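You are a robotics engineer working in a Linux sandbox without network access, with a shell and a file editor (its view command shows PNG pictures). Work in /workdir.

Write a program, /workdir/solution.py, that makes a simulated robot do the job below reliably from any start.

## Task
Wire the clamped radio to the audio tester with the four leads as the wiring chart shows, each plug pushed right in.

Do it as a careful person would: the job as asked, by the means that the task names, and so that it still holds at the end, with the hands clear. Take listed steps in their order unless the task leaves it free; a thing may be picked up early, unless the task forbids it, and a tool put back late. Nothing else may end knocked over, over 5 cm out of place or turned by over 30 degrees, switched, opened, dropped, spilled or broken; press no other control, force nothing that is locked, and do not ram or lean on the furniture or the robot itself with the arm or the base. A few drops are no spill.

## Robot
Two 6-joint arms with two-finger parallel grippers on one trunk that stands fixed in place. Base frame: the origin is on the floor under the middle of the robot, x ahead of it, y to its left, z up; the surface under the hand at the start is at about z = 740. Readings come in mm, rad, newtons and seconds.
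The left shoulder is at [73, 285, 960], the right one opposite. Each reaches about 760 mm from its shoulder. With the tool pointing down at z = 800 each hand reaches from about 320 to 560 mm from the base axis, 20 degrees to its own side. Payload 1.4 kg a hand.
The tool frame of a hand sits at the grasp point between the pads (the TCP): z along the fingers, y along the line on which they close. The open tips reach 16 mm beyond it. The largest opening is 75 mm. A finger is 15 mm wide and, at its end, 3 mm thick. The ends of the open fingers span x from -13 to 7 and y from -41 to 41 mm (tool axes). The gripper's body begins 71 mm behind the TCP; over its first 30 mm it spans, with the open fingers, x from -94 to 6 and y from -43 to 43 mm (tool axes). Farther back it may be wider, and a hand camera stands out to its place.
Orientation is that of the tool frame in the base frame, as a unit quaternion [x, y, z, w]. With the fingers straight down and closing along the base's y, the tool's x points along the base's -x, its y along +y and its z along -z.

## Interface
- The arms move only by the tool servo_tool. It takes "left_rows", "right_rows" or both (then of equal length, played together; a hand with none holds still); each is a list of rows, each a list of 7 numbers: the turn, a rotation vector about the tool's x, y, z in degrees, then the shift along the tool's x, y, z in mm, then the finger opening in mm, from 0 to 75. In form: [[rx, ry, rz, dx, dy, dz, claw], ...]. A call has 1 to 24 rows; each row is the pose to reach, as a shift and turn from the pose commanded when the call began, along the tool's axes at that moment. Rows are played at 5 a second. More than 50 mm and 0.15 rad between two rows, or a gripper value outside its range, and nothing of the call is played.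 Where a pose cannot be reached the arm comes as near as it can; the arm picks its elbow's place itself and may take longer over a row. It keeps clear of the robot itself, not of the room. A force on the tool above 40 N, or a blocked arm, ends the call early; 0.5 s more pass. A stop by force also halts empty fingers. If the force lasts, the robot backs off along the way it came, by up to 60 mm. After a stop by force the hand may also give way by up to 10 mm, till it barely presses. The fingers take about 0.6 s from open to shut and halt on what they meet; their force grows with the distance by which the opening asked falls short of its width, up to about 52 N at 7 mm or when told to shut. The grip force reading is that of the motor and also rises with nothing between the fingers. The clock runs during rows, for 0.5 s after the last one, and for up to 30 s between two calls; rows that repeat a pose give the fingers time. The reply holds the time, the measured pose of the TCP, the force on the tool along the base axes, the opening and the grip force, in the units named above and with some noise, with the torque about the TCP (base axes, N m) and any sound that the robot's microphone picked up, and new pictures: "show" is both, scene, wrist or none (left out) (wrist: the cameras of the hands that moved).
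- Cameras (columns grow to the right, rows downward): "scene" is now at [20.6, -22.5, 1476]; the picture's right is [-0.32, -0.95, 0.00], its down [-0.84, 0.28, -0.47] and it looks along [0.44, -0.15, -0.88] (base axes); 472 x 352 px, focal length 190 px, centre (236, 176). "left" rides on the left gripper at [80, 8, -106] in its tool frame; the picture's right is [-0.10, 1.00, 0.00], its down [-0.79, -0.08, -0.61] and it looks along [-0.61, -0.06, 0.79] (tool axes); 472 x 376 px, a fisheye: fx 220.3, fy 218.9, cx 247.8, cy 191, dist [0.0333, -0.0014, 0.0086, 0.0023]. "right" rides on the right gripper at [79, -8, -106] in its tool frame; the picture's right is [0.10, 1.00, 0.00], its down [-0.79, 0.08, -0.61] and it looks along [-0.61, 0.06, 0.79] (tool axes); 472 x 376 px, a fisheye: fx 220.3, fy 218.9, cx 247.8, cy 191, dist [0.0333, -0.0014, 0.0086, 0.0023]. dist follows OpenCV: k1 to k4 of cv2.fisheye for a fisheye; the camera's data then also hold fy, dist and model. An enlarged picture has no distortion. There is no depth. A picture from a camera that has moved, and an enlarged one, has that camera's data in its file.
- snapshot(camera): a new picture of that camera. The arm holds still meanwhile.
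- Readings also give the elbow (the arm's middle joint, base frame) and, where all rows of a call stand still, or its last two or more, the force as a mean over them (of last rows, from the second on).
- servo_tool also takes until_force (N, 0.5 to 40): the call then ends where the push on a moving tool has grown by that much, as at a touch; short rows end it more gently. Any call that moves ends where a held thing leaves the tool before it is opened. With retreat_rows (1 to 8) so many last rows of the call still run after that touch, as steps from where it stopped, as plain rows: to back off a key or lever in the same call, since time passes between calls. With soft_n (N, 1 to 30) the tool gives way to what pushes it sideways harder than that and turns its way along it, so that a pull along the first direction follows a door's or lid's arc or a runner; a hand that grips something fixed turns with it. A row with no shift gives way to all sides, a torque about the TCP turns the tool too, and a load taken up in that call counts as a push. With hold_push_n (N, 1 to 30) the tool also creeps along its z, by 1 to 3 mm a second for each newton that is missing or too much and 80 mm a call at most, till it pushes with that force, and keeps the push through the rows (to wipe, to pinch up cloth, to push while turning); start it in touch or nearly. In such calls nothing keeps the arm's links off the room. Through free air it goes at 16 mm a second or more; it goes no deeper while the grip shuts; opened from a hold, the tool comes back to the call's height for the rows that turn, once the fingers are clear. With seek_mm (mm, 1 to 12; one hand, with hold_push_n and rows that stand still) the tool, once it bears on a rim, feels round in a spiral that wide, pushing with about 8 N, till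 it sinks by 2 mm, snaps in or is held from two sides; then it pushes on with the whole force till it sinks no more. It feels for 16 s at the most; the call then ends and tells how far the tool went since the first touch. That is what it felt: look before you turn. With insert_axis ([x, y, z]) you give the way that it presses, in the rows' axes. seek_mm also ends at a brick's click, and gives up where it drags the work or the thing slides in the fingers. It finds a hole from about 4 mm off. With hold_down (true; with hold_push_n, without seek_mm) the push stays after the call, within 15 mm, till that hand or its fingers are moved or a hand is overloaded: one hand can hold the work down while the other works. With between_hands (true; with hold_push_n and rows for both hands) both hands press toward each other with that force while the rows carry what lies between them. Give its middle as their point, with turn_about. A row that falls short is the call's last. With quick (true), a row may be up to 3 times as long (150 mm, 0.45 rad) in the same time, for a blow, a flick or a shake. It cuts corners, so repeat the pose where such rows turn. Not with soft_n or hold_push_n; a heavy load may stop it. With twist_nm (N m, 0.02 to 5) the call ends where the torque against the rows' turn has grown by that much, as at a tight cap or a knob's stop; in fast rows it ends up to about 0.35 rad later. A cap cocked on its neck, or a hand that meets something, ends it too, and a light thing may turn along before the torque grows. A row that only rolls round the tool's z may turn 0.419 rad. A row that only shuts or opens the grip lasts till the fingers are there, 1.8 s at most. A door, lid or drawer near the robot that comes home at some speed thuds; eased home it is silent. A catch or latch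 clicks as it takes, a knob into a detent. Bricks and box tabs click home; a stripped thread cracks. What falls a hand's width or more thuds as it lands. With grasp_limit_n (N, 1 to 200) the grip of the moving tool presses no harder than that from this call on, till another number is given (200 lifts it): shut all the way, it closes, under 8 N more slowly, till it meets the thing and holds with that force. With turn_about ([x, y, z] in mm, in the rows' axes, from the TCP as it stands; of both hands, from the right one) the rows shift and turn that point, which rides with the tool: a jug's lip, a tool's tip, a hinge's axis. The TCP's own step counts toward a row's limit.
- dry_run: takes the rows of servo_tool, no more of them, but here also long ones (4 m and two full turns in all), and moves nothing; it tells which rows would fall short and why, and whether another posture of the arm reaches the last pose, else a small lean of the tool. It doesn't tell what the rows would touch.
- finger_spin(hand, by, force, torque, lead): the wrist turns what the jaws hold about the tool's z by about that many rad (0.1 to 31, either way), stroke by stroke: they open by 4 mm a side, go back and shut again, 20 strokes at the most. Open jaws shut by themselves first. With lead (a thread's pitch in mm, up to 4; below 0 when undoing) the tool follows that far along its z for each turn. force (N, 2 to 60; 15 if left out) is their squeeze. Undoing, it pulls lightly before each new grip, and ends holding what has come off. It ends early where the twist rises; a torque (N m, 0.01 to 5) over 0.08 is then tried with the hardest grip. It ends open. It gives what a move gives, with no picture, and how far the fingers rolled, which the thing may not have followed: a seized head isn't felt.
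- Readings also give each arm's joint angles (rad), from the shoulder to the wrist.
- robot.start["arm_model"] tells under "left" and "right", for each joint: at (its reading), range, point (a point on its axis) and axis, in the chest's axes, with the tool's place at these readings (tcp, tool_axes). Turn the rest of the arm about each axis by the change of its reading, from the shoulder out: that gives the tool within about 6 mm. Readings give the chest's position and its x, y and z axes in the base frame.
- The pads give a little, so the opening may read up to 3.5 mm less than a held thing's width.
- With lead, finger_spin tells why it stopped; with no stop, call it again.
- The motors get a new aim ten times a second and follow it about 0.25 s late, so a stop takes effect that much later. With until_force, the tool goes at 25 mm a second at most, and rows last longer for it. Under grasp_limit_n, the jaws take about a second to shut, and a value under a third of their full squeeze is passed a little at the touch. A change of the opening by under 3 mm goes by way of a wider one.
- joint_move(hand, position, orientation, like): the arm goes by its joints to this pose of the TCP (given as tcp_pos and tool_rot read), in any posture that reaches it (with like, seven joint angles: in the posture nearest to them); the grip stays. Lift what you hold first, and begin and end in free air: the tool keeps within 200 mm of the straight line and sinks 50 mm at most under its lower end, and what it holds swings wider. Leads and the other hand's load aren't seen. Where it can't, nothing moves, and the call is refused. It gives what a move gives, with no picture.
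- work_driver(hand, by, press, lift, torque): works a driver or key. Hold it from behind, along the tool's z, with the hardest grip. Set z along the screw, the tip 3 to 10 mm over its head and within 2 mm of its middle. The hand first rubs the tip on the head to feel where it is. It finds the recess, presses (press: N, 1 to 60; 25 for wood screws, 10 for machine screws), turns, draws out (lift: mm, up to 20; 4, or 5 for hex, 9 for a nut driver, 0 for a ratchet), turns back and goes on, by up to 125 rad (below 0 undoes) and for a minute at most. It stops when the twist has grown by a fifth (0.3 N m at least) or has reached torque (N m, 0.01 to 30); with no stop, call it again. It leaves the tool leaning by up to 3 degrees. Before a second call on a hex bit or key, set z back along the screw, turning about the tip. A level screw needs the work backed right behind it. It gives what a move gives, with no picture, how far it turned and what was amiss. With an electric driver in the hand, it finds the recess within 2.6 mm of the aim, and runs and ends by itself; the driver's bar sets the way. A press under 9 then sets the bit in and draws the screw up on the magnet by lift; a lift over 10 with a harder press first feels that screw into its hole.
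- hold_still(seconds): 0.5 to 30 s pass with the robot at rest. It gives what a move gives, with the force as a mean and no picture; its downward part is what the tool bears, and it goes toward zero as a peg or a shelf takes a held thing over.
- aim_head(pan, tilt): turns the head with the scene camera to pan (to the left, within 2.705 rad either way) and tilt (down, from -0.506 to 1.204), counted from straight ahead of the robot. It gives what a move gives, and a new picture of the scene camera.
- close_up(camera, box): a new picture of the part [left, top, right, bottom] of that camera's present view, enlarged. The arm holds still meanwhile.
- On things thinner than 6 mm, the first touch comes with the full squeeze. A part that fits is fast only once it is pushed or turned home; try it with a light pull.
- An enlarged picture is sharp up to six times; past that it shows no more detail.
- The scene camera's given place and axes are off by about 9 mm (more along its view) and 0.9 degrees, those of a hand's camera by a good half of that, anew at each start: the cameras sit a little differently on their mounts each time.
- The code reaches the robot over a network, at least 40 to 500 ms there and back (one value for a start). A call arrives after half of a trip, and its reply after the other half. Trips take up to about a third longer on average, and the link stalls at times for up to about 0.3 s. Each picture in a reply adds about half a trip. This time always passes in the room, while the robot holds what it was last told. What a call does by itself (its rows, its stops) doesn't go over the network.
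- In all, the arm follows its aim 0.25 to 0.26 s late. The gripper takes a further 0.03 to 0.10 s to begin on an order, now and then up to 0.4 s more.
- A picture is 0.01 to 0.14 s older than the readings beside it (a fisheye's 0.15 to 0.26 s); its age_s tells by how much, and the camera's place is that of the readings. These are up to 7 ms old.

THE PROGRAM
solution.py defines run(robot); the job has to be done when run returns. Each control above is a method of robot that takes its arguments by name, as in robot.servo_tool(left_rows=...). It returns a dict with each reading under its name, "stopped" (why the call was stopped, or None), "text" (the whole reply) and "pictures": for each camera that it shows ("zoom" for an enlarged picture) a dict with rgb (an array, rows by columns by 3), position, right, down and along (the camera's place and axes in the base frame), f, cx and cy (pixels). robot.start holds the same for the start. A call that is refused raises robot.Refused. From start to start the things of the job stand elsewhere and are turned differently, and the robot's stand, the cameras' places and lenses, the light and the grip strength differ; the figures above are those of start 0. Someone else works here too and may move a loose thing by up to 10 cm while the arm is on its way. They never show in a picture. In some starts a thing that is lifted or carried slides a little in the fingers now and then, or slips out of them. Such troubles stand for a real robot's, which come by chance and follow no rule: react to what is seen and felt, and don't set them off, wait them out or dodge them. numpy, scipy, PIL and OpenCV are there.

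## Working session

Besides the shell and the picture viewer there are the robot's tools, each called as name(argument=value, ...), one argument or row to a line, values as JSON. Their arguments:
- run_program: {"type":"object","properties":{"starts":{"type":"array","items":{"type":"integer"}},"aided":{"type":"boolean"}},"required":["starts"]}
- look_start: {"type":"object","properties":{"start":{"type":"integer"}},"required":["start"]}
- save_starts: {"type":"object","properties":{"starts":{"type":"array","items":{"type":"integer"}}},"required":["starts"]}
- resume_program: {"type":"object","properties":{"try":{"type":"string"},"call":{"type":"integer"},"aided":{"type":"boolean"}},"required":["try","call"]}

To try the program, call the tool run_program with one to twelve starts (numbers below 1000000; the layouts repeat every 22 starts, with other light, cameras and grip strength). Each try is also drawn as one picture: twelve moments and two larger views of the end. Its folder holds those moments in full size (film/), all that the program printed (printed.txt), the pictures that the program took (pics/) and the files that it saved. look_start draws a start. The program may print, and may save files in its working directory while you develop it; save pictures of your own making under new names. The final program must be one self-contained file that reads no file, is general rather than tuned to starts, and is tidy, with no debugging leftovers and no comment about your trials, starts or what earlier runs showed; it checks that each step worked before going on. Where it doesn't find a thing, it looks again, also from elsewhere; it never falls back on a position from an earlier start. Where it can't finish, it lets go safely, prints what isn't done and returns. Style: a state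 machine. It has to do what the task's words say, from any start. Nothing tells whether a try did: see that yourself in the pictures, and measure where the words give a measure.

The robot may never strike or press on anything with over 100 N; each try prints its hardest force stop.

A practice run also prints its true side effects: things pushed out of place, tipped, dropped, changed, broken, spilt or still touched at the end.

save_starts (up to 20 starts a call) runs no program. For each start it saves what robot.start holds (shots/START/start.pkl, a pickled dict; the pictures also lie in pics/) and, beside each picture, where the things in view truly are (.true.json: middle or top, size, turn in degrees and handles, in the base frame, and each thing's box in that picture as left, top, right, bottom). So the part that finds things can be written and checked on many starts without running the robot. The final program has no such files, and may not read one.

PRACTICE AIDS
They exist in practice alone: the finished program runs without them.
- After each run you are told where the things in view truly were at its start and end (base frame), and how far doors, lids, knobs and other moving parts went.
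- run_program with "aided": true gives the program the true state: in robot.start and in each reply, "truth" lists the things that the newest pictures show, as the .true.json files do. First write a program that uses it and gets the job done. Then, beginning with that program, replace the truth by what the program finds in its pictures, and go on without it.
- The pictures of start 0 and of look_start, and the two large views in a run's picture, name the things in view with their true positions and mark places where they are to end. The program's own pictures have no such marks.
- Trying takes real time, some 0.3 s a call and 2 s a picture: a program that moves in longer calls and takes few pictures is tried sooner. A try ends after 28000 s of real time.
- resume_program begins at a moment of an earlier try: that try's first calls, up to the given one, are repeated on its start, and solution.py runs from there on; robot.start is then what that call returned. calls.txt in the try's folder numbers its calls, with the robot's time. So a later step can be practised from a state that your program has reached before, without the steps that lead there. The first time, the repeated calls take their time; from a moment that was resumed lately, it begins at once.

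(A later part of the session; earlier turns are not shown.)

View /workdir/runs/024_start149/film.png

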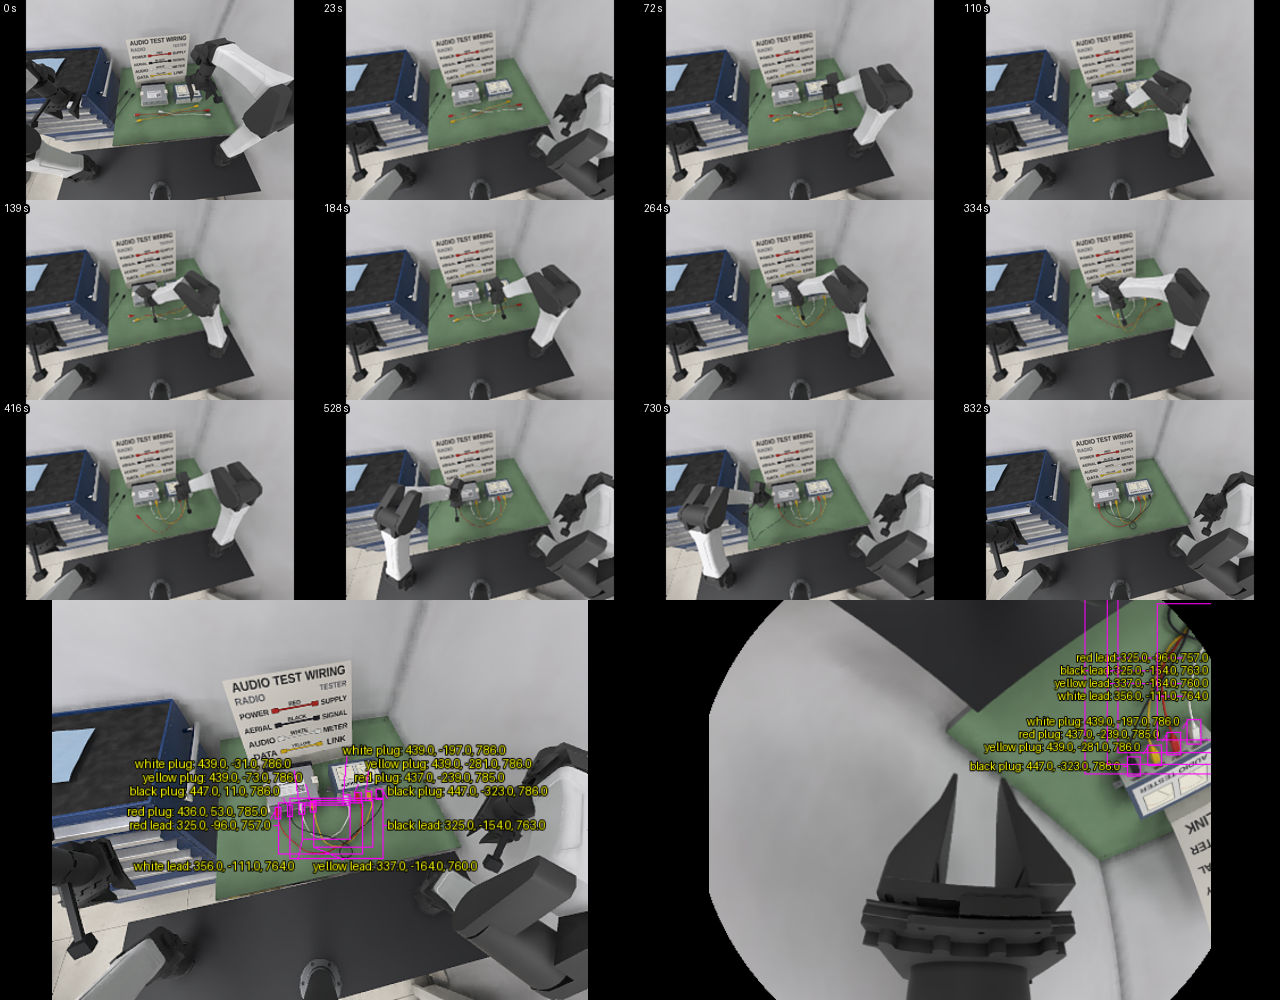

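```bash
cd /workdir && bash dev/brief.sh 024
```

```text
== 024_start132
21.4 [4] white right -> radio lean 30 roll 0 at [364.2 -87. ] 78 |bbb h...E.P*. OK
81.1 [14] white right -> tester lean 25 roll 0 at [ 259.2 -330. ] -96 |bbb h...E.P*. OK
139.4 [24] yellow right -> radio lean 35 roll 0 at [328.2 -21. ] 72 |bbb h...E.P*. OK
192.9 [34] yellow right -> tester lean 25 roll 0 at [ 316.2 -438. ] -90 |~bbb h....E.P*. OK
249.0 [45] red right -> radio lean 30 roll 0 at [245.7 -43.5] 96 |bbb h...E.P*. OK
302.9 [55] red right -> tester lean 25 roll 0 at [ 290.7 -427.5] -84 |bbb h~..~.E.P*. OK
357.2 [65] black left -> radio lean 30 roll 0 at [523.2 145.5] 24 |bbb h....E.P.*~. OK
423.0 [78] black left -> tester RELAY lean 30 roll -21 spot [ 364.2 -179. ] 0 at [545.7  91.5] 18 |~b~bbb laid !!relay out of reach
471.0 [83] black right -> tester lean 35 roll 0 at [364.2  88.5] 54 |bbb h...E.< h...E.P*. OK b1.0 y1.0 r1.0 b1.0 w1.0 r1.0 y1.0 w1.0
538.7 END seated 8 rounds 11 calls 319 pics 135 real 1047 cpu 121
== 024_start133
22.7 [5] white right -> tester lean 20 roll 7 at [ 402.7 -204.9] -90 |b~bb h...E.P*. OK
85.5 [15] white right -> radio lean 35 roll 0 at [383.2 105.6] 54 |~bbbb h.....~..E.P*. OK
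157.6 [30] yellow right -> tester lean 25 roll 0 at [ 342.7 -302.4] -96 |bbb h...E.P*. OK
211.2 [40] yellow right -> radio lean 35 roll 0 at [323.2 129.6] 90 |bbb h.....E.P.*. OK
277.0 [53] red right -> tester lean 25 roll 0 at [ 342.7 -398.4] -78 |bbb h....E.P*. OK
330.5 [64] red right -> radio lean 30 roll 0 at [273.7 137.1] 120 |bb~b h...E.P*. OK
390.1 [74] black left -> radio lean 35 roll 7 at [444.7 270.6] -30 |bb~b h....E~~.P.*~~~. OK
473.5 [87] black left -> tester RELAY lean 35 roll 0 spot [ 288.7 -238.4] -74 at [417.7 215.1] -18 |bbb laid
516.5 [91] black right -> tester lean 25 roll 0 at [ 287.2 -234.9] -84 |bbb h...E.P*. OK b1.0 r1.0 w1.0 y1.0 b1.0 w1.0 y1.0 r1.0
568.4 END seated 8 rounds 10 calls 330 pics 142 real 1035 cpu 125
== 024_start134
21.6 [4] white right -> tester lean 25 roll 0 at [ 360.1 -370.8] -102 |~~~bbb h....E.P*. OK
88.6 [15] white right -> radio lean 40 roll -21 at [418.6  14.7] 42 |bbb shut 16.9 9.9 h....E.P*. OK
143.6 [26] yellow right -> tester lean 25 roll 0 at [ 415.6 -441.3] -84 |bbb h...E.P.* [stop].. OK
201.1 [38] yellow right -> radio RELAY lean 0 roll 0 spot [ 357.1 -357.8] 0 at [333.1   7.2] 144 |~bbb laid
247.2 [42] yellow right -> radio lean 30 roll 0 at [ 364.6 -355.8] 6 |bbbb h...E.P*. OK
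296.0 [53] red right -> tester lean 30 roll 0 at [ 303.1 -439.8] -84 |bbb h....E.P*. OK
344.7 [64] red right -> radio lean 35 roll 0 at [259.6  71.7] 96 |~bb~~~b h.......E.< h....E.P*. OK
429.1 [84] black left -> radio lean 35 roll 0 at [498.1 175.2] -24 |~~~bb~b h....E.P*. OK
496.0 [96] black left -> tester RELAY lean 10 roll 14 spot [357.1 117.2] 34 at [522.1 230.7] -24 |bbbbb laid
541.7 [102] black right -> tester lean 30 roll 0 at [367.6 133.2] 0 |bbb h...E.P*. OK b1.0 b1.0 w1.0 y1.0 w1.0 y1.0 r1.0 r1.0
592.4 END seated 8 rounds 11 calls 371 pics 157 real 1156 cpu 141
== 024_start135
21.3 [4] tug yellow right [ 398.7 -170.8] by [-141.   -51.3] |~ shut 3.2 4.0
67.0 [6] red right -> tester lean 30 roll 21 at [ 416.6 -327.8] -90 |~bbb shut 17.3 9.9 h~....E.P*. OK
129.6 [17] red right -> radio lean 35 roll -14 at [391.1 179.2] 90 |bbb h...~..E.P*. OK
191.6 [29] white right -> radio lean 35 roll 0 at [370.1  47.2] 78 |bbb h~....E.P*. OK
247.1 [40] yellow right -> radio lean 35 roll 0 at [382.1 -44.3] 42 |bbb~ h....E.P*. OK
302.1 [51] white right -> tester lean 20 roll 0 at [ 301.1 -243.8] -90 |bbb h...E.P*. OK
352.2 [61] yellow right -> tester lean 25 roll 0 at [ 368.6 -354.8] -66 |bbb~ h...E.P*. OK
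404.2 [71] black left -> radio lean 35 roll 14 at [676.1 249.7] -24 |b~bb h...E.P.*. OK
471.6 [83] tug black left [542.8 218.4] by [-187.9   68.4] | shut 3.2 5.2
504.7 [85] black left -> tester RELAY lean 35 roll 0 spot [ 268.6 -246.8] -74 at [460.1 260.2] -18 |bbbb laid
553.6 [90] black right -> tester lean 20 roll 0 at [ 281.6 -225.8] -84 |~bbb h...E.P*. OK y1.0 w1.0 r1.0 b1.0 b1.0 y1.0 w1.0 r1.0
604.7 END seated 8 rounds 12 calls 351 pics 144 real 1132 cpu 147
== 024_start137
24.1 [4] yellow right -> tester lean 30 roll 14 at [ 461.3 -432.8] -84 |b~b~~~b h.....E.P*. OK
103.9 [16] yellow right -> radio lean 35 roll 0 at [420.8 -18.8] 78 |bb~bb h.....E.P.* [stop].. OK
184.2 [31] white right -> tester lean 35 roll 14 at [ 434.3 -428.3] -72 |~~b~~~bb shut 16.0 10.8 h...E.P*. OK
259.9 [41] white right -> radio lean 35 roll 0 at [395.3 -56.3] 60 |bbb~ h....~..E.P*~. OK
331.8 [54] red right -> tester lean 30 roll 0 at [ 399.8 -570.8] -84 |b~~~b~~~b h...E.P*. OK
407.2 [64] red right -> radio lean 30 roll 0 at [344.3 -41.3] 96 |~~bbb h...E.P*. OK
473.9 [74] black left -> radio lean 35 roll 0 at [513.8 117.7] 6 |~ !!choose the fingertips are not seen
516.7 [81] black right -> radio lean 35 roll 14 at [513.8 117.7] 6 |bbb h......E.P*. OK
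582.2 [94] black right -> tester lean 35 roll 0 at [521.3  56.2] 6 |bbb h...E.P*. OK w1.0 b1.0 y1.0 b1.0 r1.0 w1.0 y1.0 r1.0
642.3 END seated 8 rounds 11 calls 361 pics 157 real 1089 cpu 126
== 024_start139
19.1 [4] yellow right -> tester lean 30 roll 14 at [ 458.2 -472.9] -90 |bbb shut 16.5 6.4 h....E.P*. OK
71.0 [15] yellow right -> radio lean 40 roll -7 at [458.2 -45.4] 72 |bbb h...E.P.*. OK
127.9 [26] white right -> radio lean 30 roll 0 at [ 407.2 -138.4] 72 |bbbb h....E.P*. OK
178.3 [38] white right -> tester lean 25 roll 0 at [ 327.7 -390.4] -90 |~bbb h...E.P*. OK
227.2 [48] red right -> radio lean 30 roll 0 at [341.2 -54.4] 84 |bbb h...E.P*. OK
275.4 [58] red right -> tester lean 30 roll 0 at [ 300.7 -469.9] -90 |bbb h...E.P*. OK
320.8 [68] black left -> radio lean 35 roll 0 at [551.2 121.1] 18 |~bbbb h...~.E.P*~. OK
390.5 [84] black left -> tester RELAY lean 30 roll 0 spot [367.7  63.6] 34 at [569.2  64.1] 18 |bbbb laid
426.8 [89] black right -> tester lean 35 roll 0 at [378.7  59.6] 66 |bbbb h......E.P*. OK b1.0 y1.0 w1.0 b1.0 r1.0 r1.0 y1.0 w1.0
481.2 END seated 8 rounds 10 calls 328 pics 138 real 996 cpu 124
== 024_start140
19.7 [5] white right -> tester lean 25 roll 14 at [ 417.  -380.1] -84 |bbb h....E.P*. OK
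75.8 [16] white right -> radio lean 40 roll 0 at [391.5 -14.1] 48 |bbb h...E.P*. OK
126.4 [26] yellow right -> radio lean 30 roll -7 at [381.   74.4] 78 |bbb h....E.P.*. OK
180.5 [38] yellow right -> tester lean 25 roll 0 at [ 331.5 -359.1] -96 |bbb h...E.P*. OK
228.8 [48] red right -> radio lean 35 roll 0 at [286.5  24.9] 84 |bbbb h....E.P*. OK
280.0 [60] red right -> tester lean 25 roll -7 at [ 226.5 -414.6] -90 |bbb h....E.P*. OK
327.2 [71] black left -> radio lean 30 roll 0 at [441.  164.4] 24 | !!choose the fingertips are not seen
363.4 [78] black left -> radio lean 30 roll -14 at [468.  110.4] 24 | !!choose the fingertips are not seen
397.1 [85] black right -> radio lean 35 roll 0 at [438.  162.9] 24 |b replanned (array([35., -7.]), False) b~bb h...E.P.*. OK
455.8 [97] black right -> tester lean 35 roll 0 at [438.  162.9] 24 |~bbbbb h....E.P. [stop]~.* [stop]~.. OK y1.0 y1.0 r1.0 r1.0 w1.0 b1.0 w1.0 b1.0
527.4 END seated 8 rounds 13 calls 353 pics 150 real 1041 cpu 133
== 024_start142
~
23.6 [4] yellow right -> tester lean 30 roll 14 at [ 460.3 -412.1] -90 |bb~~b shut 16.8 10.4 h...E.P*. OK
86.5 [14] white right -> radio lean 25 roll -21 at [ 472.3 -200.6] 90 |bbbb shut 17.8 10.8 h...E.P*. OK
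146.7 [25] white right -> tester lean 30 roll 0 at [ 413.8 -397.1] -66 |bbb h...E.P*. OK
199.4 [35] yellow right -> radio lean 35 roll 0 at [419.8 -35.6] 66 |bbb h...E.P.* [stop]~.. OK
263.0 [47] red right -> tester lean 30 roll 0 at [ 334.3 -518.6] -84 |bbb h.~..E.P*. OK
315.3 [57] red right -> radio lean 35 roll 0 at [290.8  16.9] 72 |bbb h...E.P*. OK
367.9 [67] tug black left [532.3 115.6] by [-187.9  -68.4] |~ shut 3.3 4.2
411.4 [70] tug black right [436.9 -16. ] by [-84.3  70.7] |~ shut 3.3 1.6
450.8 [72] black left -> radio lean 35 roll 0 at [487.3  78.4] -12 |~b~~~b~~~b h.....E~.P.*. OK
536.2 [85] black left -> tester RELAY lean 35 roll -7 spot [362.3  64.4] 34 at [562.3  48.4] 0 |bb~~~b laid
583.6 [89] black right -> tester lean 35 roll 0 at [361.3  63.4] 36 |bbb h...E.P.* [stop].. OK y1.0 w1.0 r1.0 b1.0 b1.0 y1.0 r1.0 w1.0
643.8 END seated 8 rounds 12 calls 371 pics 154 real 1159 cpu 145
== 024_start144
21.9 [5] white right -> radio lean 20 roll -14 at [ 435.4 -208.9] 102 |~~~b~~~bb shut 16.8 11.4 h....E.P*. OK
95.6 [16] white right -> tester lean 35 roll 7 at [ 457.9 -384.4] -60 |bbb shut 16.2 9.5 h...E.P*. OK
146.3 [26] yellow right -> radio lean 25 roll -21 at [465.4 -84.4] 48 |~bbbbbbb !!grasp the fingers do not get down to the plug
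180.2 [34] yellow right -> radio lean 35 roll -21 at [468.4 -78.4] 48 |bbb~b shut 17.3 12.1 h....E.P.* [stop]~.. OK
240.5 [48] yellow right -> tester lean 30 roll 0 at [ 450.4 -480.4] -66 |bbb h...E.P*. OK
286.1 [58] red right -> tester lean 30 roll 0 at [ 436.9 -523.9] -72 |~bbb h...E.P*. OK
332.0 [68] red right -> radio lean 30 roll 0 at [301.9 -22.9] 90 |~~~bbb~~~b h...E.P*~. OK
400.8 [79] black left -> radio lean 30 roll 0 at [534.4 115.1] 24 |bbbb h~....E.P*. OK
457.4 [92] black right -> tester lean 35 roll -7 at [559.9  61.1] 24 |~bbbb h....E.P. [stop]~.* [stop].. OK y1.0 r1.0 w1.0 w1.0 r1.0 b1.0 b1.0 y1.0
527.3 END seated 8 rounds 11 calls 363 pics 158 real 1015 cpu 127
== 024_start145
25.1 [4] white right -> tester lean 25 roll 7 at [ 444.6 -216.9] -90 |bbb h...E.P*. OK
88.4 [14] white left -> radio lean 35 roll -21 at [459.6 125.1] 48 |bbbb h.~~~...E.P~~~.*. OK
179.5 [28] yellow right -> tester lean 25 roll 0 at [ 482.1 -332.4] -72 |~bb~b h....E.P*. OK
241.1 [39] yellow right -> radio RELAY lean 10 roll -14 spot [ 402.6 -229.9] 0 at [380.1  99.6] 138 |~bbbb~bb laid
296.4 [46] yellow right -> radio lean 35 roll 0 at [ 410.1 -222.9] -12 |bbb h..~.~.~.E.P*. OK
363.1 [58] red right -> tester lean 25 roll 0 at [ 309.6 -296.4] -84 |bbb h....E.P*. OK
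421.1 [69] red left -> radio lean 20 roll 0 at [305.1 213.6] 84 |bbb h~..~~~.E.P*. OK
486.1 [79] black left -> radio lean 30 roll 0 at [600.6 291.6] -18 |~~bb~~~b h !!carry the plug sits too far back in the fingers
545.8 [84] black left -> radio lean 30 roll 0 at [368.1 107.1] -72 |~~~b~~~b~~~b h.....E.P*~. OK
637.5 [96] black left -> tester RELAY lean 35 roll -14 spot [ 380.6 -204.9] -34 at [584.1 234.6] -18 |~~~bb~~~b~~bb shut 16.8 8.6 laid
713.4 [102] black right -> tester lean 25 roll 0 at [ 386.1 -200.4] -60 |b~bb h....E.P*. OK w1.0 y1.0 w1.0 y1.0 b1.0 r1.0 b1.0 r1.0
771.3 END seated 8 rounds 13 calls 444 pics 189 real 1286 cpu 147
== 024_start149
22.5 [4] yellow right -> tester lean 30 roll 14 at [ 415.  -316.7] -78 |bbb shut 16.5 11.4 h....E.P*. OK
85.7 [15] white right -> radio lean 35 roll 0 at [370.  -48.2] 60 |bbb h....E.P*. OK
145.2 [26] white right -> tester lean 25 roll 0 at [ 305.5 -288.2] -78 |bbb h...E.P*. OK
203.5 [36] yellow right -> radio lean 20 roll 0 at [340.   86.8] 102 |bbb h....E.P.< h......E.P. [stop]~.< h.....E.P.< !!back_off the plug does not go in
319.4 [65] yellow right -> radio lean 20 roll 0 at [350.5 -64.7] 0 |bbb h...E.P.*. OK
375.5 [76] red right -> tester lean 25 roll 0 at [ 376.  -388.7] -72 |bbb h...E.P*. OK
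429.8 [86] red left -> radio lean 25 roll 0 at [365.5  74.8] 36 |~bbbbb H !!carry the plug is not seen in the fingers
484.4 [94] red left -> radio lean 20 roll 0 at [350.5  61.3] 0 |bbb h...E.P*. OK
538.0 [104] tug black left [553.7 243.6] by [-187.9  -68.4] | shut 3.3 2.5
573.0 [106] tug black left [495.7 205.1] by [-65.8  23.9] | shut 3.3 4.0
605.2 [108] black left -> radio lean 35 roll 0 at [424.  145.3] -48 |~~~b~~b~~~b h...E~.P.*. OK
691.5 [119] black left -> tester RELAY lean 25 roll 21 spot [ 375.5 -137.2] 0 at [487.  184.3] -48 |~~~b~~~bb shut 17.7 13.0 laid
755.1 [123] black right -> tester lean 25 roll 0 at [ 385.  -129.2] -30 |bbb h...E.< h......E.P*. OK r1.0 b1.0 r1.0 b1.0 y1.0 y1.0 w1.0 w1.0
828.2 END seated 8 rounds 16 calls 476 pics 197 real 1393 cpu 179
== 024_start153
~
25.7 [6] white right -> tester lean 30 roll 14 at [ 466.  -424.4] -84 |bbbbb h.....E.P*. OK
90.0 [20] white right -> radio lean 40 roll 0 at [448.  -50.9] 30 |bbb h.....E.P.*. OK
154.7 [33] yellow right -> tester lean 25 roll 0 at [ 388.  -421.4] -84 |b~bb h....E.P*. OK
209.2 [44] yellow right -> radio lean 30 roll 0 at [361.   13.6] 90 |bbb h....E.P*. OK
265.6 [55] red right -> tester lean 25 roll 0 at [ 335.5 -437.9] -84 |b~bb h.....E.P*. OK
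321.5 [67] red right -> radio lean 35 roll 0 at [329.5  78.1] 90 |~~bbbbb h....E.< h.....E.P*. OK
404.9 [87] tug black left [556.  184.5] by [-187.9  -68.4] | shut 2.9 0.0 !!tug no cable is between the fingers
441.6 [90] tug black left [526.9 193.8] by [-187.9  -68.4] | shut 3.4 1.5
476.5 [92] tug black left [527.8 113.6] by [-12.2  68.9] | shut 3.4 2.4
511.0 [94] black left -> radio lean 35 roll 0 at [443.5 168.1] 6 |bbb h~....E.P*. OK
567.9 [105] black left -> tester RELAY lean 35 roll 0 spot [360.5 -78.9] 34 at [581.5 150.1] 18 |bb~b laid
611.7 [109] black right -> tester lean 35 roll 0 at [364.  -59.9] 42 |bBbb~b h......E~.P*. OK r1.0 y1.0 w1.0 b1.0 w1.0 r1.0 y1.0 b1.0
675.4 END seated 8 rounds 14 calls 412 pics 170 real 1294 cpu 163
```

```bash
cd /workdir && cat dev/parts/00_head.py dev/parts/10_geometry.py dev/parts/20_view.py
```

```text
"""Wire the clamped radio to the audio tester as the wiring chart shows.

Lengths are in mm and angles in rad. A pose is a 4 x 4 matrix in the base frame. A plug's frame sits in the
middle of its body with x along the pin; a panel's frame sits in the middle of its row of sockets with x into
the unit.
"""
import re
from collections import Counter
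from dataclasses import dataclass, replace
from enum import Enum, auto
from itertools import combinations, count, islice, product

import cv2
import numpy as np
from numpy.linalg import inv, norm
from scipy.optimize import linear_sum_assignment
from scipy.spatial.transform import Rotation

BENCH_Z = 740.0
MAT_RGB = (112.0, 150.0, 112.0)
COLOURS = ("red", "yellow", "white", "black")
UNITS = ("radio", "tester")
ENDS = tuple(product(COLOURS, UNITS))

PLUG_HALF = np.array([15.0, 7.5, 7.5])
PLUG_ROUNDING = 2.5
PLUG_Z = BENCH_Z + PLUG_HALF[2]
GLINT = {"red": 0.15, "yellow": 0.15, "white": 0.05, "black": 0.3}          # of the outline, lost to reflections
PIN_LENGTH = {"red": 10.0, "yellow": 14.0, "white": 14.0, "black": 30.0}
PIN_SHEEN = 1.4
PIN_RADIUS = {"red": 2.75, "yellow": 1.75, "white": 1.75, "black": 3.15}

SOCKETS = np.array([[0.0, y, 0.0] for y in (63, 21, -21, -63)])
SOCKET_Z = BENCH_Z + 46.0
LABEL_Z = 14.3
FACE = {"radio": (88.4, -27.5, 21.7), "tester": (93.8, -44.6, 21.7)}        # half width, foot, top
HOUSING = {"radio": ((-4, -101, -46), (175, 101, 27)), "tester": ((0, -95, -46), (141, 95, 23))}

FINGER = np.array([[7, 0, 16], [-3, 0, 16], [7, 3, 16], [-3, 3, 16],            # y counts from the pad outward
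                   [7, 7, -5], [7, 0, -5], [-23, 0, -5], [-23, 5, -5],
                   [7, 0, -55], [7, 25, -55], [-70, 2, -55], [-70, 25, -55]], float)
FINGER_TIP = np.array([6.5, 1.5, 15.5])

OPEN, PINCH_OPEN = 27.0, 34.0               # the fingers' opening around a plug and around a cable
PINCHED = 3.0                               # the opening that holds a cable without crushing it
LEAST_LEAN = 0.3                            # of the hand, for it to clear the panel while pushing a plug in
HOVER = 60.0                                # above a lying plug, for the first look at it
CARRY_Z, TRAVEL_Z = BENCH_Z + 80, BENCH_Z + 135
# ---------------------------------------------------------------- geometry

def unit(v):
    v = np.asarray(v, float)
    return v / (norm(v, axis=-1, keepdims=True) + 1e-12)


def turn(vector):
    return cv2.Rodrigues(np.asarray(vector, float))[0]


def turn_of(matrix):
    return Rotation.from_matrix(matrix).as_rotvec()


def pose(position=(0, 0, 0), rotation=None):
    T = np.eye(4)
    T[:3, 3] = position
    if rotation is not None:
        T[:3, :3] = rotation
    return T


def level_pose(position, yaw):
    return pose(position, turn([0, 0, yaw]))


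def heading(T):
    return float(np.arctan2(T[1, 0], T[0, 0]))


def wrap(angle):
    return (angle + np.pi) % (2 * np.pi) - np.pi


def place(T, points):
    return np.asarray(points, float) @ T[:3, :3].T + T[:3, 3]


def nudged(T, step):
    """T shifted by step[:3] and turned by step[3:], in its own axes."""
    return T @ pose(step[:3], turn(step[3:6]))


def shifted(T, offset):
    return pose(offset) @ T


def apart(A, B):
    """Distance and angle between two poses."""
    return norm(A[:3, 3] - B[:3, 3]), norm(turn_of(A[:3, :3].T @ B[:3, :3]))


def corners(xs, ys, zs):
    return np.array(list(product(xs, ys, zs)), float)


def cuboid(T, low, high):
    return place(T, corners(*zip(low, high)))


def lattice(low, high, step=12.0):
    return corners(*[np.linspace(a, b, int((b - a) / step) + 2) for a, b in zip(low, high)])


def straight(A, B, stride=40.0):
    """Poses along the straight way from A to B, without A."""
    spin, way = turn_of(B[:3, :3] @ A[:3, :3].T), B[:3, 3] - A[:3, 3]
    n = int(max(1, np.ceil(norm(way) / stride), np.ceil(norm(spin) / 0.145)))
    return [pose(A[:3, 3] + way * k / n, turn(spin * k / n) @ A[:3, :3]) for k in range(1, n + 1)]


def through(*poses, stride=40.0):
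    return [T for A, B in zip(poses, poses[1:]) for T in straight(A, B, stride)]


def box_gap(points, low, high):
    """Signed distance of points from an axis-parallel box."""
    d = np.maximum(np.asarray(low) - points, points - np.asarray(high))
    return norm(np.maximum(d, 0), axis=-1) + np.minimum(d.max(-1), 0)

# ---------------------------------------------------------------- pictures

class View:
    """A picture with its camera; `offset` corrects the camera's given place, and `mat` is the mat's usual colour."""

    def __init__(self, picture, offset=(0, 0, 0), mat=MAT_RGB):
        self.rgb = np.ascontiguousarray(picture["rgb"])
        self.origin = np.asarray(picture["position"], float) + offset
        self.axes = np.array([picture["right"], picture["down"], picture["along"]], float)
        self.focal = np.array([picture["f"], picture.get("fy", picture["f"])], float)
        self.centre = np.array([picture["cx"], picture["cy"]], float) - 0.5
        self.dist = picture["dist"] if picture.get("model") == "fisheye" else None
        self.size = np.array(self.rgb.shape[1::-1])
        self.image = cv2.GaussianBlur(self.rgb.astype(np.float32), (0, 0), 0.7)
        self.mat = mat_colour(self.rgb, mat)

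    def _stretch(self, angle):
        return 1 + sum(k * angle ** (2 * n + 2) for n, k in enumerate(self.dist))

    def project(self, points):
        c = (np.asarray(points, float) - self.origin) @ self.axes.T
        if self.dist is None:
            return self.centre + self.focal * c[..., :2] / np.maximum(c[..., 2:], 1e-3)
        r = norm(c[..., :2], axis=-1, keepdims=True) + 1e-9
        angle = np.arctan2(r, c[..., 2:])
        return self.centre + self.focal * c[..., :2] / r * angle * self._stretch(angle)

    def ray(self, pixels):
        xy = (np.asarray(pixels, float) - self.centre) / self.focal
        z = np.ones_like(xy[..., :1])
        if self.dist is not None:
            r = angle = norm(xy, axis=-1, keepdims=True) + 1e-9
            for _ in range(8):
                angle = r / self._stretch(angle)
            xy, z = xy / r * np.sin(angle), np.cos(angle)
        return unit(np.concatenate([xy, z], -1) @ self.axes)

    def on_level(self, pixels, z):
        ray = self.ray(pixels)
        return self.origin + ray * (z - self.origin[2]) / ray[..., 2:]

    def sees(self, points, border=0):
        pixels = self.project(points)
        return ((pixels >= border) & (pixels <= self.size - 1 - border)).all(-1)

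    def frame(self, points):
        """The box of pixels around these points, for an enlarged picture."""
        pixels = self.project(points)
        low = np.clip(pixels.min(0), 0, self.size - 24)
        return [int(v) for v in (*low, *np.clip(pixels.max(0) + 1, low + 24, self.size))]

    def cover(self, *bodies, margin=0):
        """A mask of the pixels that convex bodies, given by their corners, cover."""
        mask = np.zeros(self.rgb.shape[:2], np.uint8)
        for body in bodies:
            cv2.fillConvexPoly(mask, cv2.convexHull(np.clip(self.project(body), -9e3, 9e3).round().astype(np.int32)), 1)
        return cv2.dilate(mask, disc(margin))

    def colours(self, points):
        """The picture's colours at a grid of points in space."""
        return pick(self.rgb, self.project(points), cv2.INTER_CUBIC)


def pick(image, pixels, how=cv2.INTER_LINEAR):
    grid = np.asarray(pixels, np.float32).reshape(-1, pixels.shape[-2], 2)
    values = cv2.remap(image, grid[..., 0], grid[..., 1], how, borderMode=cv2.BORDER_REPLICATE)
    return values.reshape(pixels.shape[:-1] + image.shape[2:])


def ramp(value, low, high):
    return np.clip((value - low) / (high - low), 0, 1)


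def disc(radius):
    return cv2.getStructuringElement(cv2.MORPH_ELLIPSE, (2 * int(radius) + 1,) * 2)


def greenish(rgb):
    r, g, b = np.moveaxis(rgb.astype(np.float32), -1, 0)
    return (g > 1.1 * r) & (g > 1.1 * b) & (g > 40)


def mat_colour(rgb, usual=MAT_RGB):
    green = greenish(rgb) & (rgb[..., 1] > 0.45 * usual[1])
    return np.median(rgb[green], 0) if green.mean() > 0.03 else np.array(usual)


def colour_maps(rgb, mat, vivid=1.0):
    """How much each pixel looks like each lead, and like the mat, whose colour sets the white balance.

    With `vivid` under 1, paler reds, yellows and blacks count too."""
    log = np.log((rgb.astype(np.float32) + 4) / (mat + 4).astype(np.float32))
    light = log[..., 1]
    red = log[..., 0] - light + np.log(MAT_RGB[0] / MAT_RGB[1])
    blue = log[..., 2] - light + np.log(MAT_RGB[2] / MAT_RGB[1])
    grey = ramp(red, -0.2, -0.1) * ramp(red, 0.35, 0.2) * ramp(blue, -0.3, -0.15) * ramp(blue, 0.45, 0.3)
    return {"red": ramp(red / vivid, 0.25, 0.6) * ramp(blue, -0.6, -0.35),
            "yellow": ramp(blue / vivid, -0.45, -0.8) * ramp(red, -0.15, 0) * ramp(red, 0.75, 0.5),
            "white": grey * ramp(light, -0.35, 0.0),
            "black": ramp(light / vivid, -0.5, -0.9) * np.maximum(ramp(red, -0.34, -0.2), ramp(light, -0.9, -1.2))
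            * ramp(red, 0.4, 0.2) * ramp(blue, -0.6, -0.35),
            "grey": grey,
            "mat": ramp(red, -0.1, -0.2) * ramp(blue, -0.1, -0.2)}


def ink(rgb, width):
    """How much darker than their surroundings marks up to `width` pixels wide are."""
    grey = cv2.GaussianBlur(rgb.astype(np.float32).mean(2), (0, 0), 0.8)
    paper = cv2.morphologyEx(grey, cv2.MORPH_CLOSE, np.ones((width, width), np.uint8))
    return 1 - (grey + 4) / (cv2.blur(paper, (5, 5)) + 4)


def outline_misfit(view, T, points, outward, reach, hidden=None, inner=None):
    """Finds a model's outline within `reach` mm of where the pose T puts it.

    Gives a function that tells the misfit (mm) of each point found at a pose, and which points were found.
    `hidden` masks pixels out; in the picture `inner`, the model is brighter than what surrounds it."""
    there = place(T, points)
    scale = view.focal[0] / norm(there - view.origin, axis=1)
    pixels = view.project(there)
    normal = unit(view.project(there + outward @ T[:3, :3].T) - pixels)
    along = unit(view.project(there + np.cross(outward @ T[:3, :3].T, there - view.origin) * 1e-3) - pixels)
    across = along[:, ::-1] * [1, -1]
    across *= np.sign((across * normal).sum(1, keepdims=True))
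    width = max(2.0, reach * scale.mean())
    steps = np.arange(-width - 1.5, width + 1.6, 0.5)
    line = pixels[:, None] + steps[:, None] * across[:, None]
    profile = sum(pick(view.image, line + side * along[:, None]) for side in (-2, 0, 2)) / 3
    rise = norm(profile[:, 4:] - profile[:, :-4], axis=2) / (profile[:, 2:-2].mean(2) + 40) ** 0.5
    if inner is not None:
        fall = pick(inner, line)
        rise *= ramp(fall[:, :-4] - fall[:, 4:], 0, 0.03)
    steps = steps[2:-2]
    best = np.argmax((rise * np.exp(-0.5 * (steps / width) ** 2))[:, 1:-1], 1) + 1
    before, top, after = (rise[np.arange(len(best)), best + k] for k in (-1, 0, 1))
    step = steps[best] + 0.5 * np.clip(0.5 * (before - after) / np.minimum(before - 2 * top + after, -1e-6), -1, 1)
    good = (top > 0.6) & (top >= np.maximum(before, after)) & view.sees(there, 4)
    if hidden is not None:
        good &= pick(hidden, line).max(1) == 0
    found, across = (pixels + step[:, None] * across)[good], (across / scale[:, None])[good]
    return lambda X: ((view.project(place(X, points[good])) - found) * across).sum(1), good


def point_misfit(view, points, pixels):
    """A function that tells, for a pose, how far (mm) a model's points appear from these pixels."""
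    def misfit(X):
        there = place(X, points)
        return ((view.project(there) - pixels) / view.focal * norm(there - view.origin, axis=1)[:, None]).ravel()
    return misfit


def settle(T, misfits, prior, spread):
    """The pose near T that fits best, heeding outliers little.

    `misfits` pairs each misfit function with its noise; `spread` (mm, rad) ties the pose to `prior`."""
    def errors(X):
        D = inv(prior) @ X
        return np.concatenate([np.r_[D[:3, 3], turn_of(D[:3, :3])] / spread] + [f(X) / noise for f, noise in misfits])

    for _ in range(6):
        error = errors(T)
        weight = np.r_[np.ones(6), 1 / np.sqrt(1 + error[6:] ** 2)]
        slope = np.array([errors(nudged(T, step)) - error for step in np.eye(6) * 1e-4]).T / 1e-4
        T = nudged(T, -np.linalg.lstsq(slope * weight[:, None], error * weight, rcond=None)[0])
    return T
```

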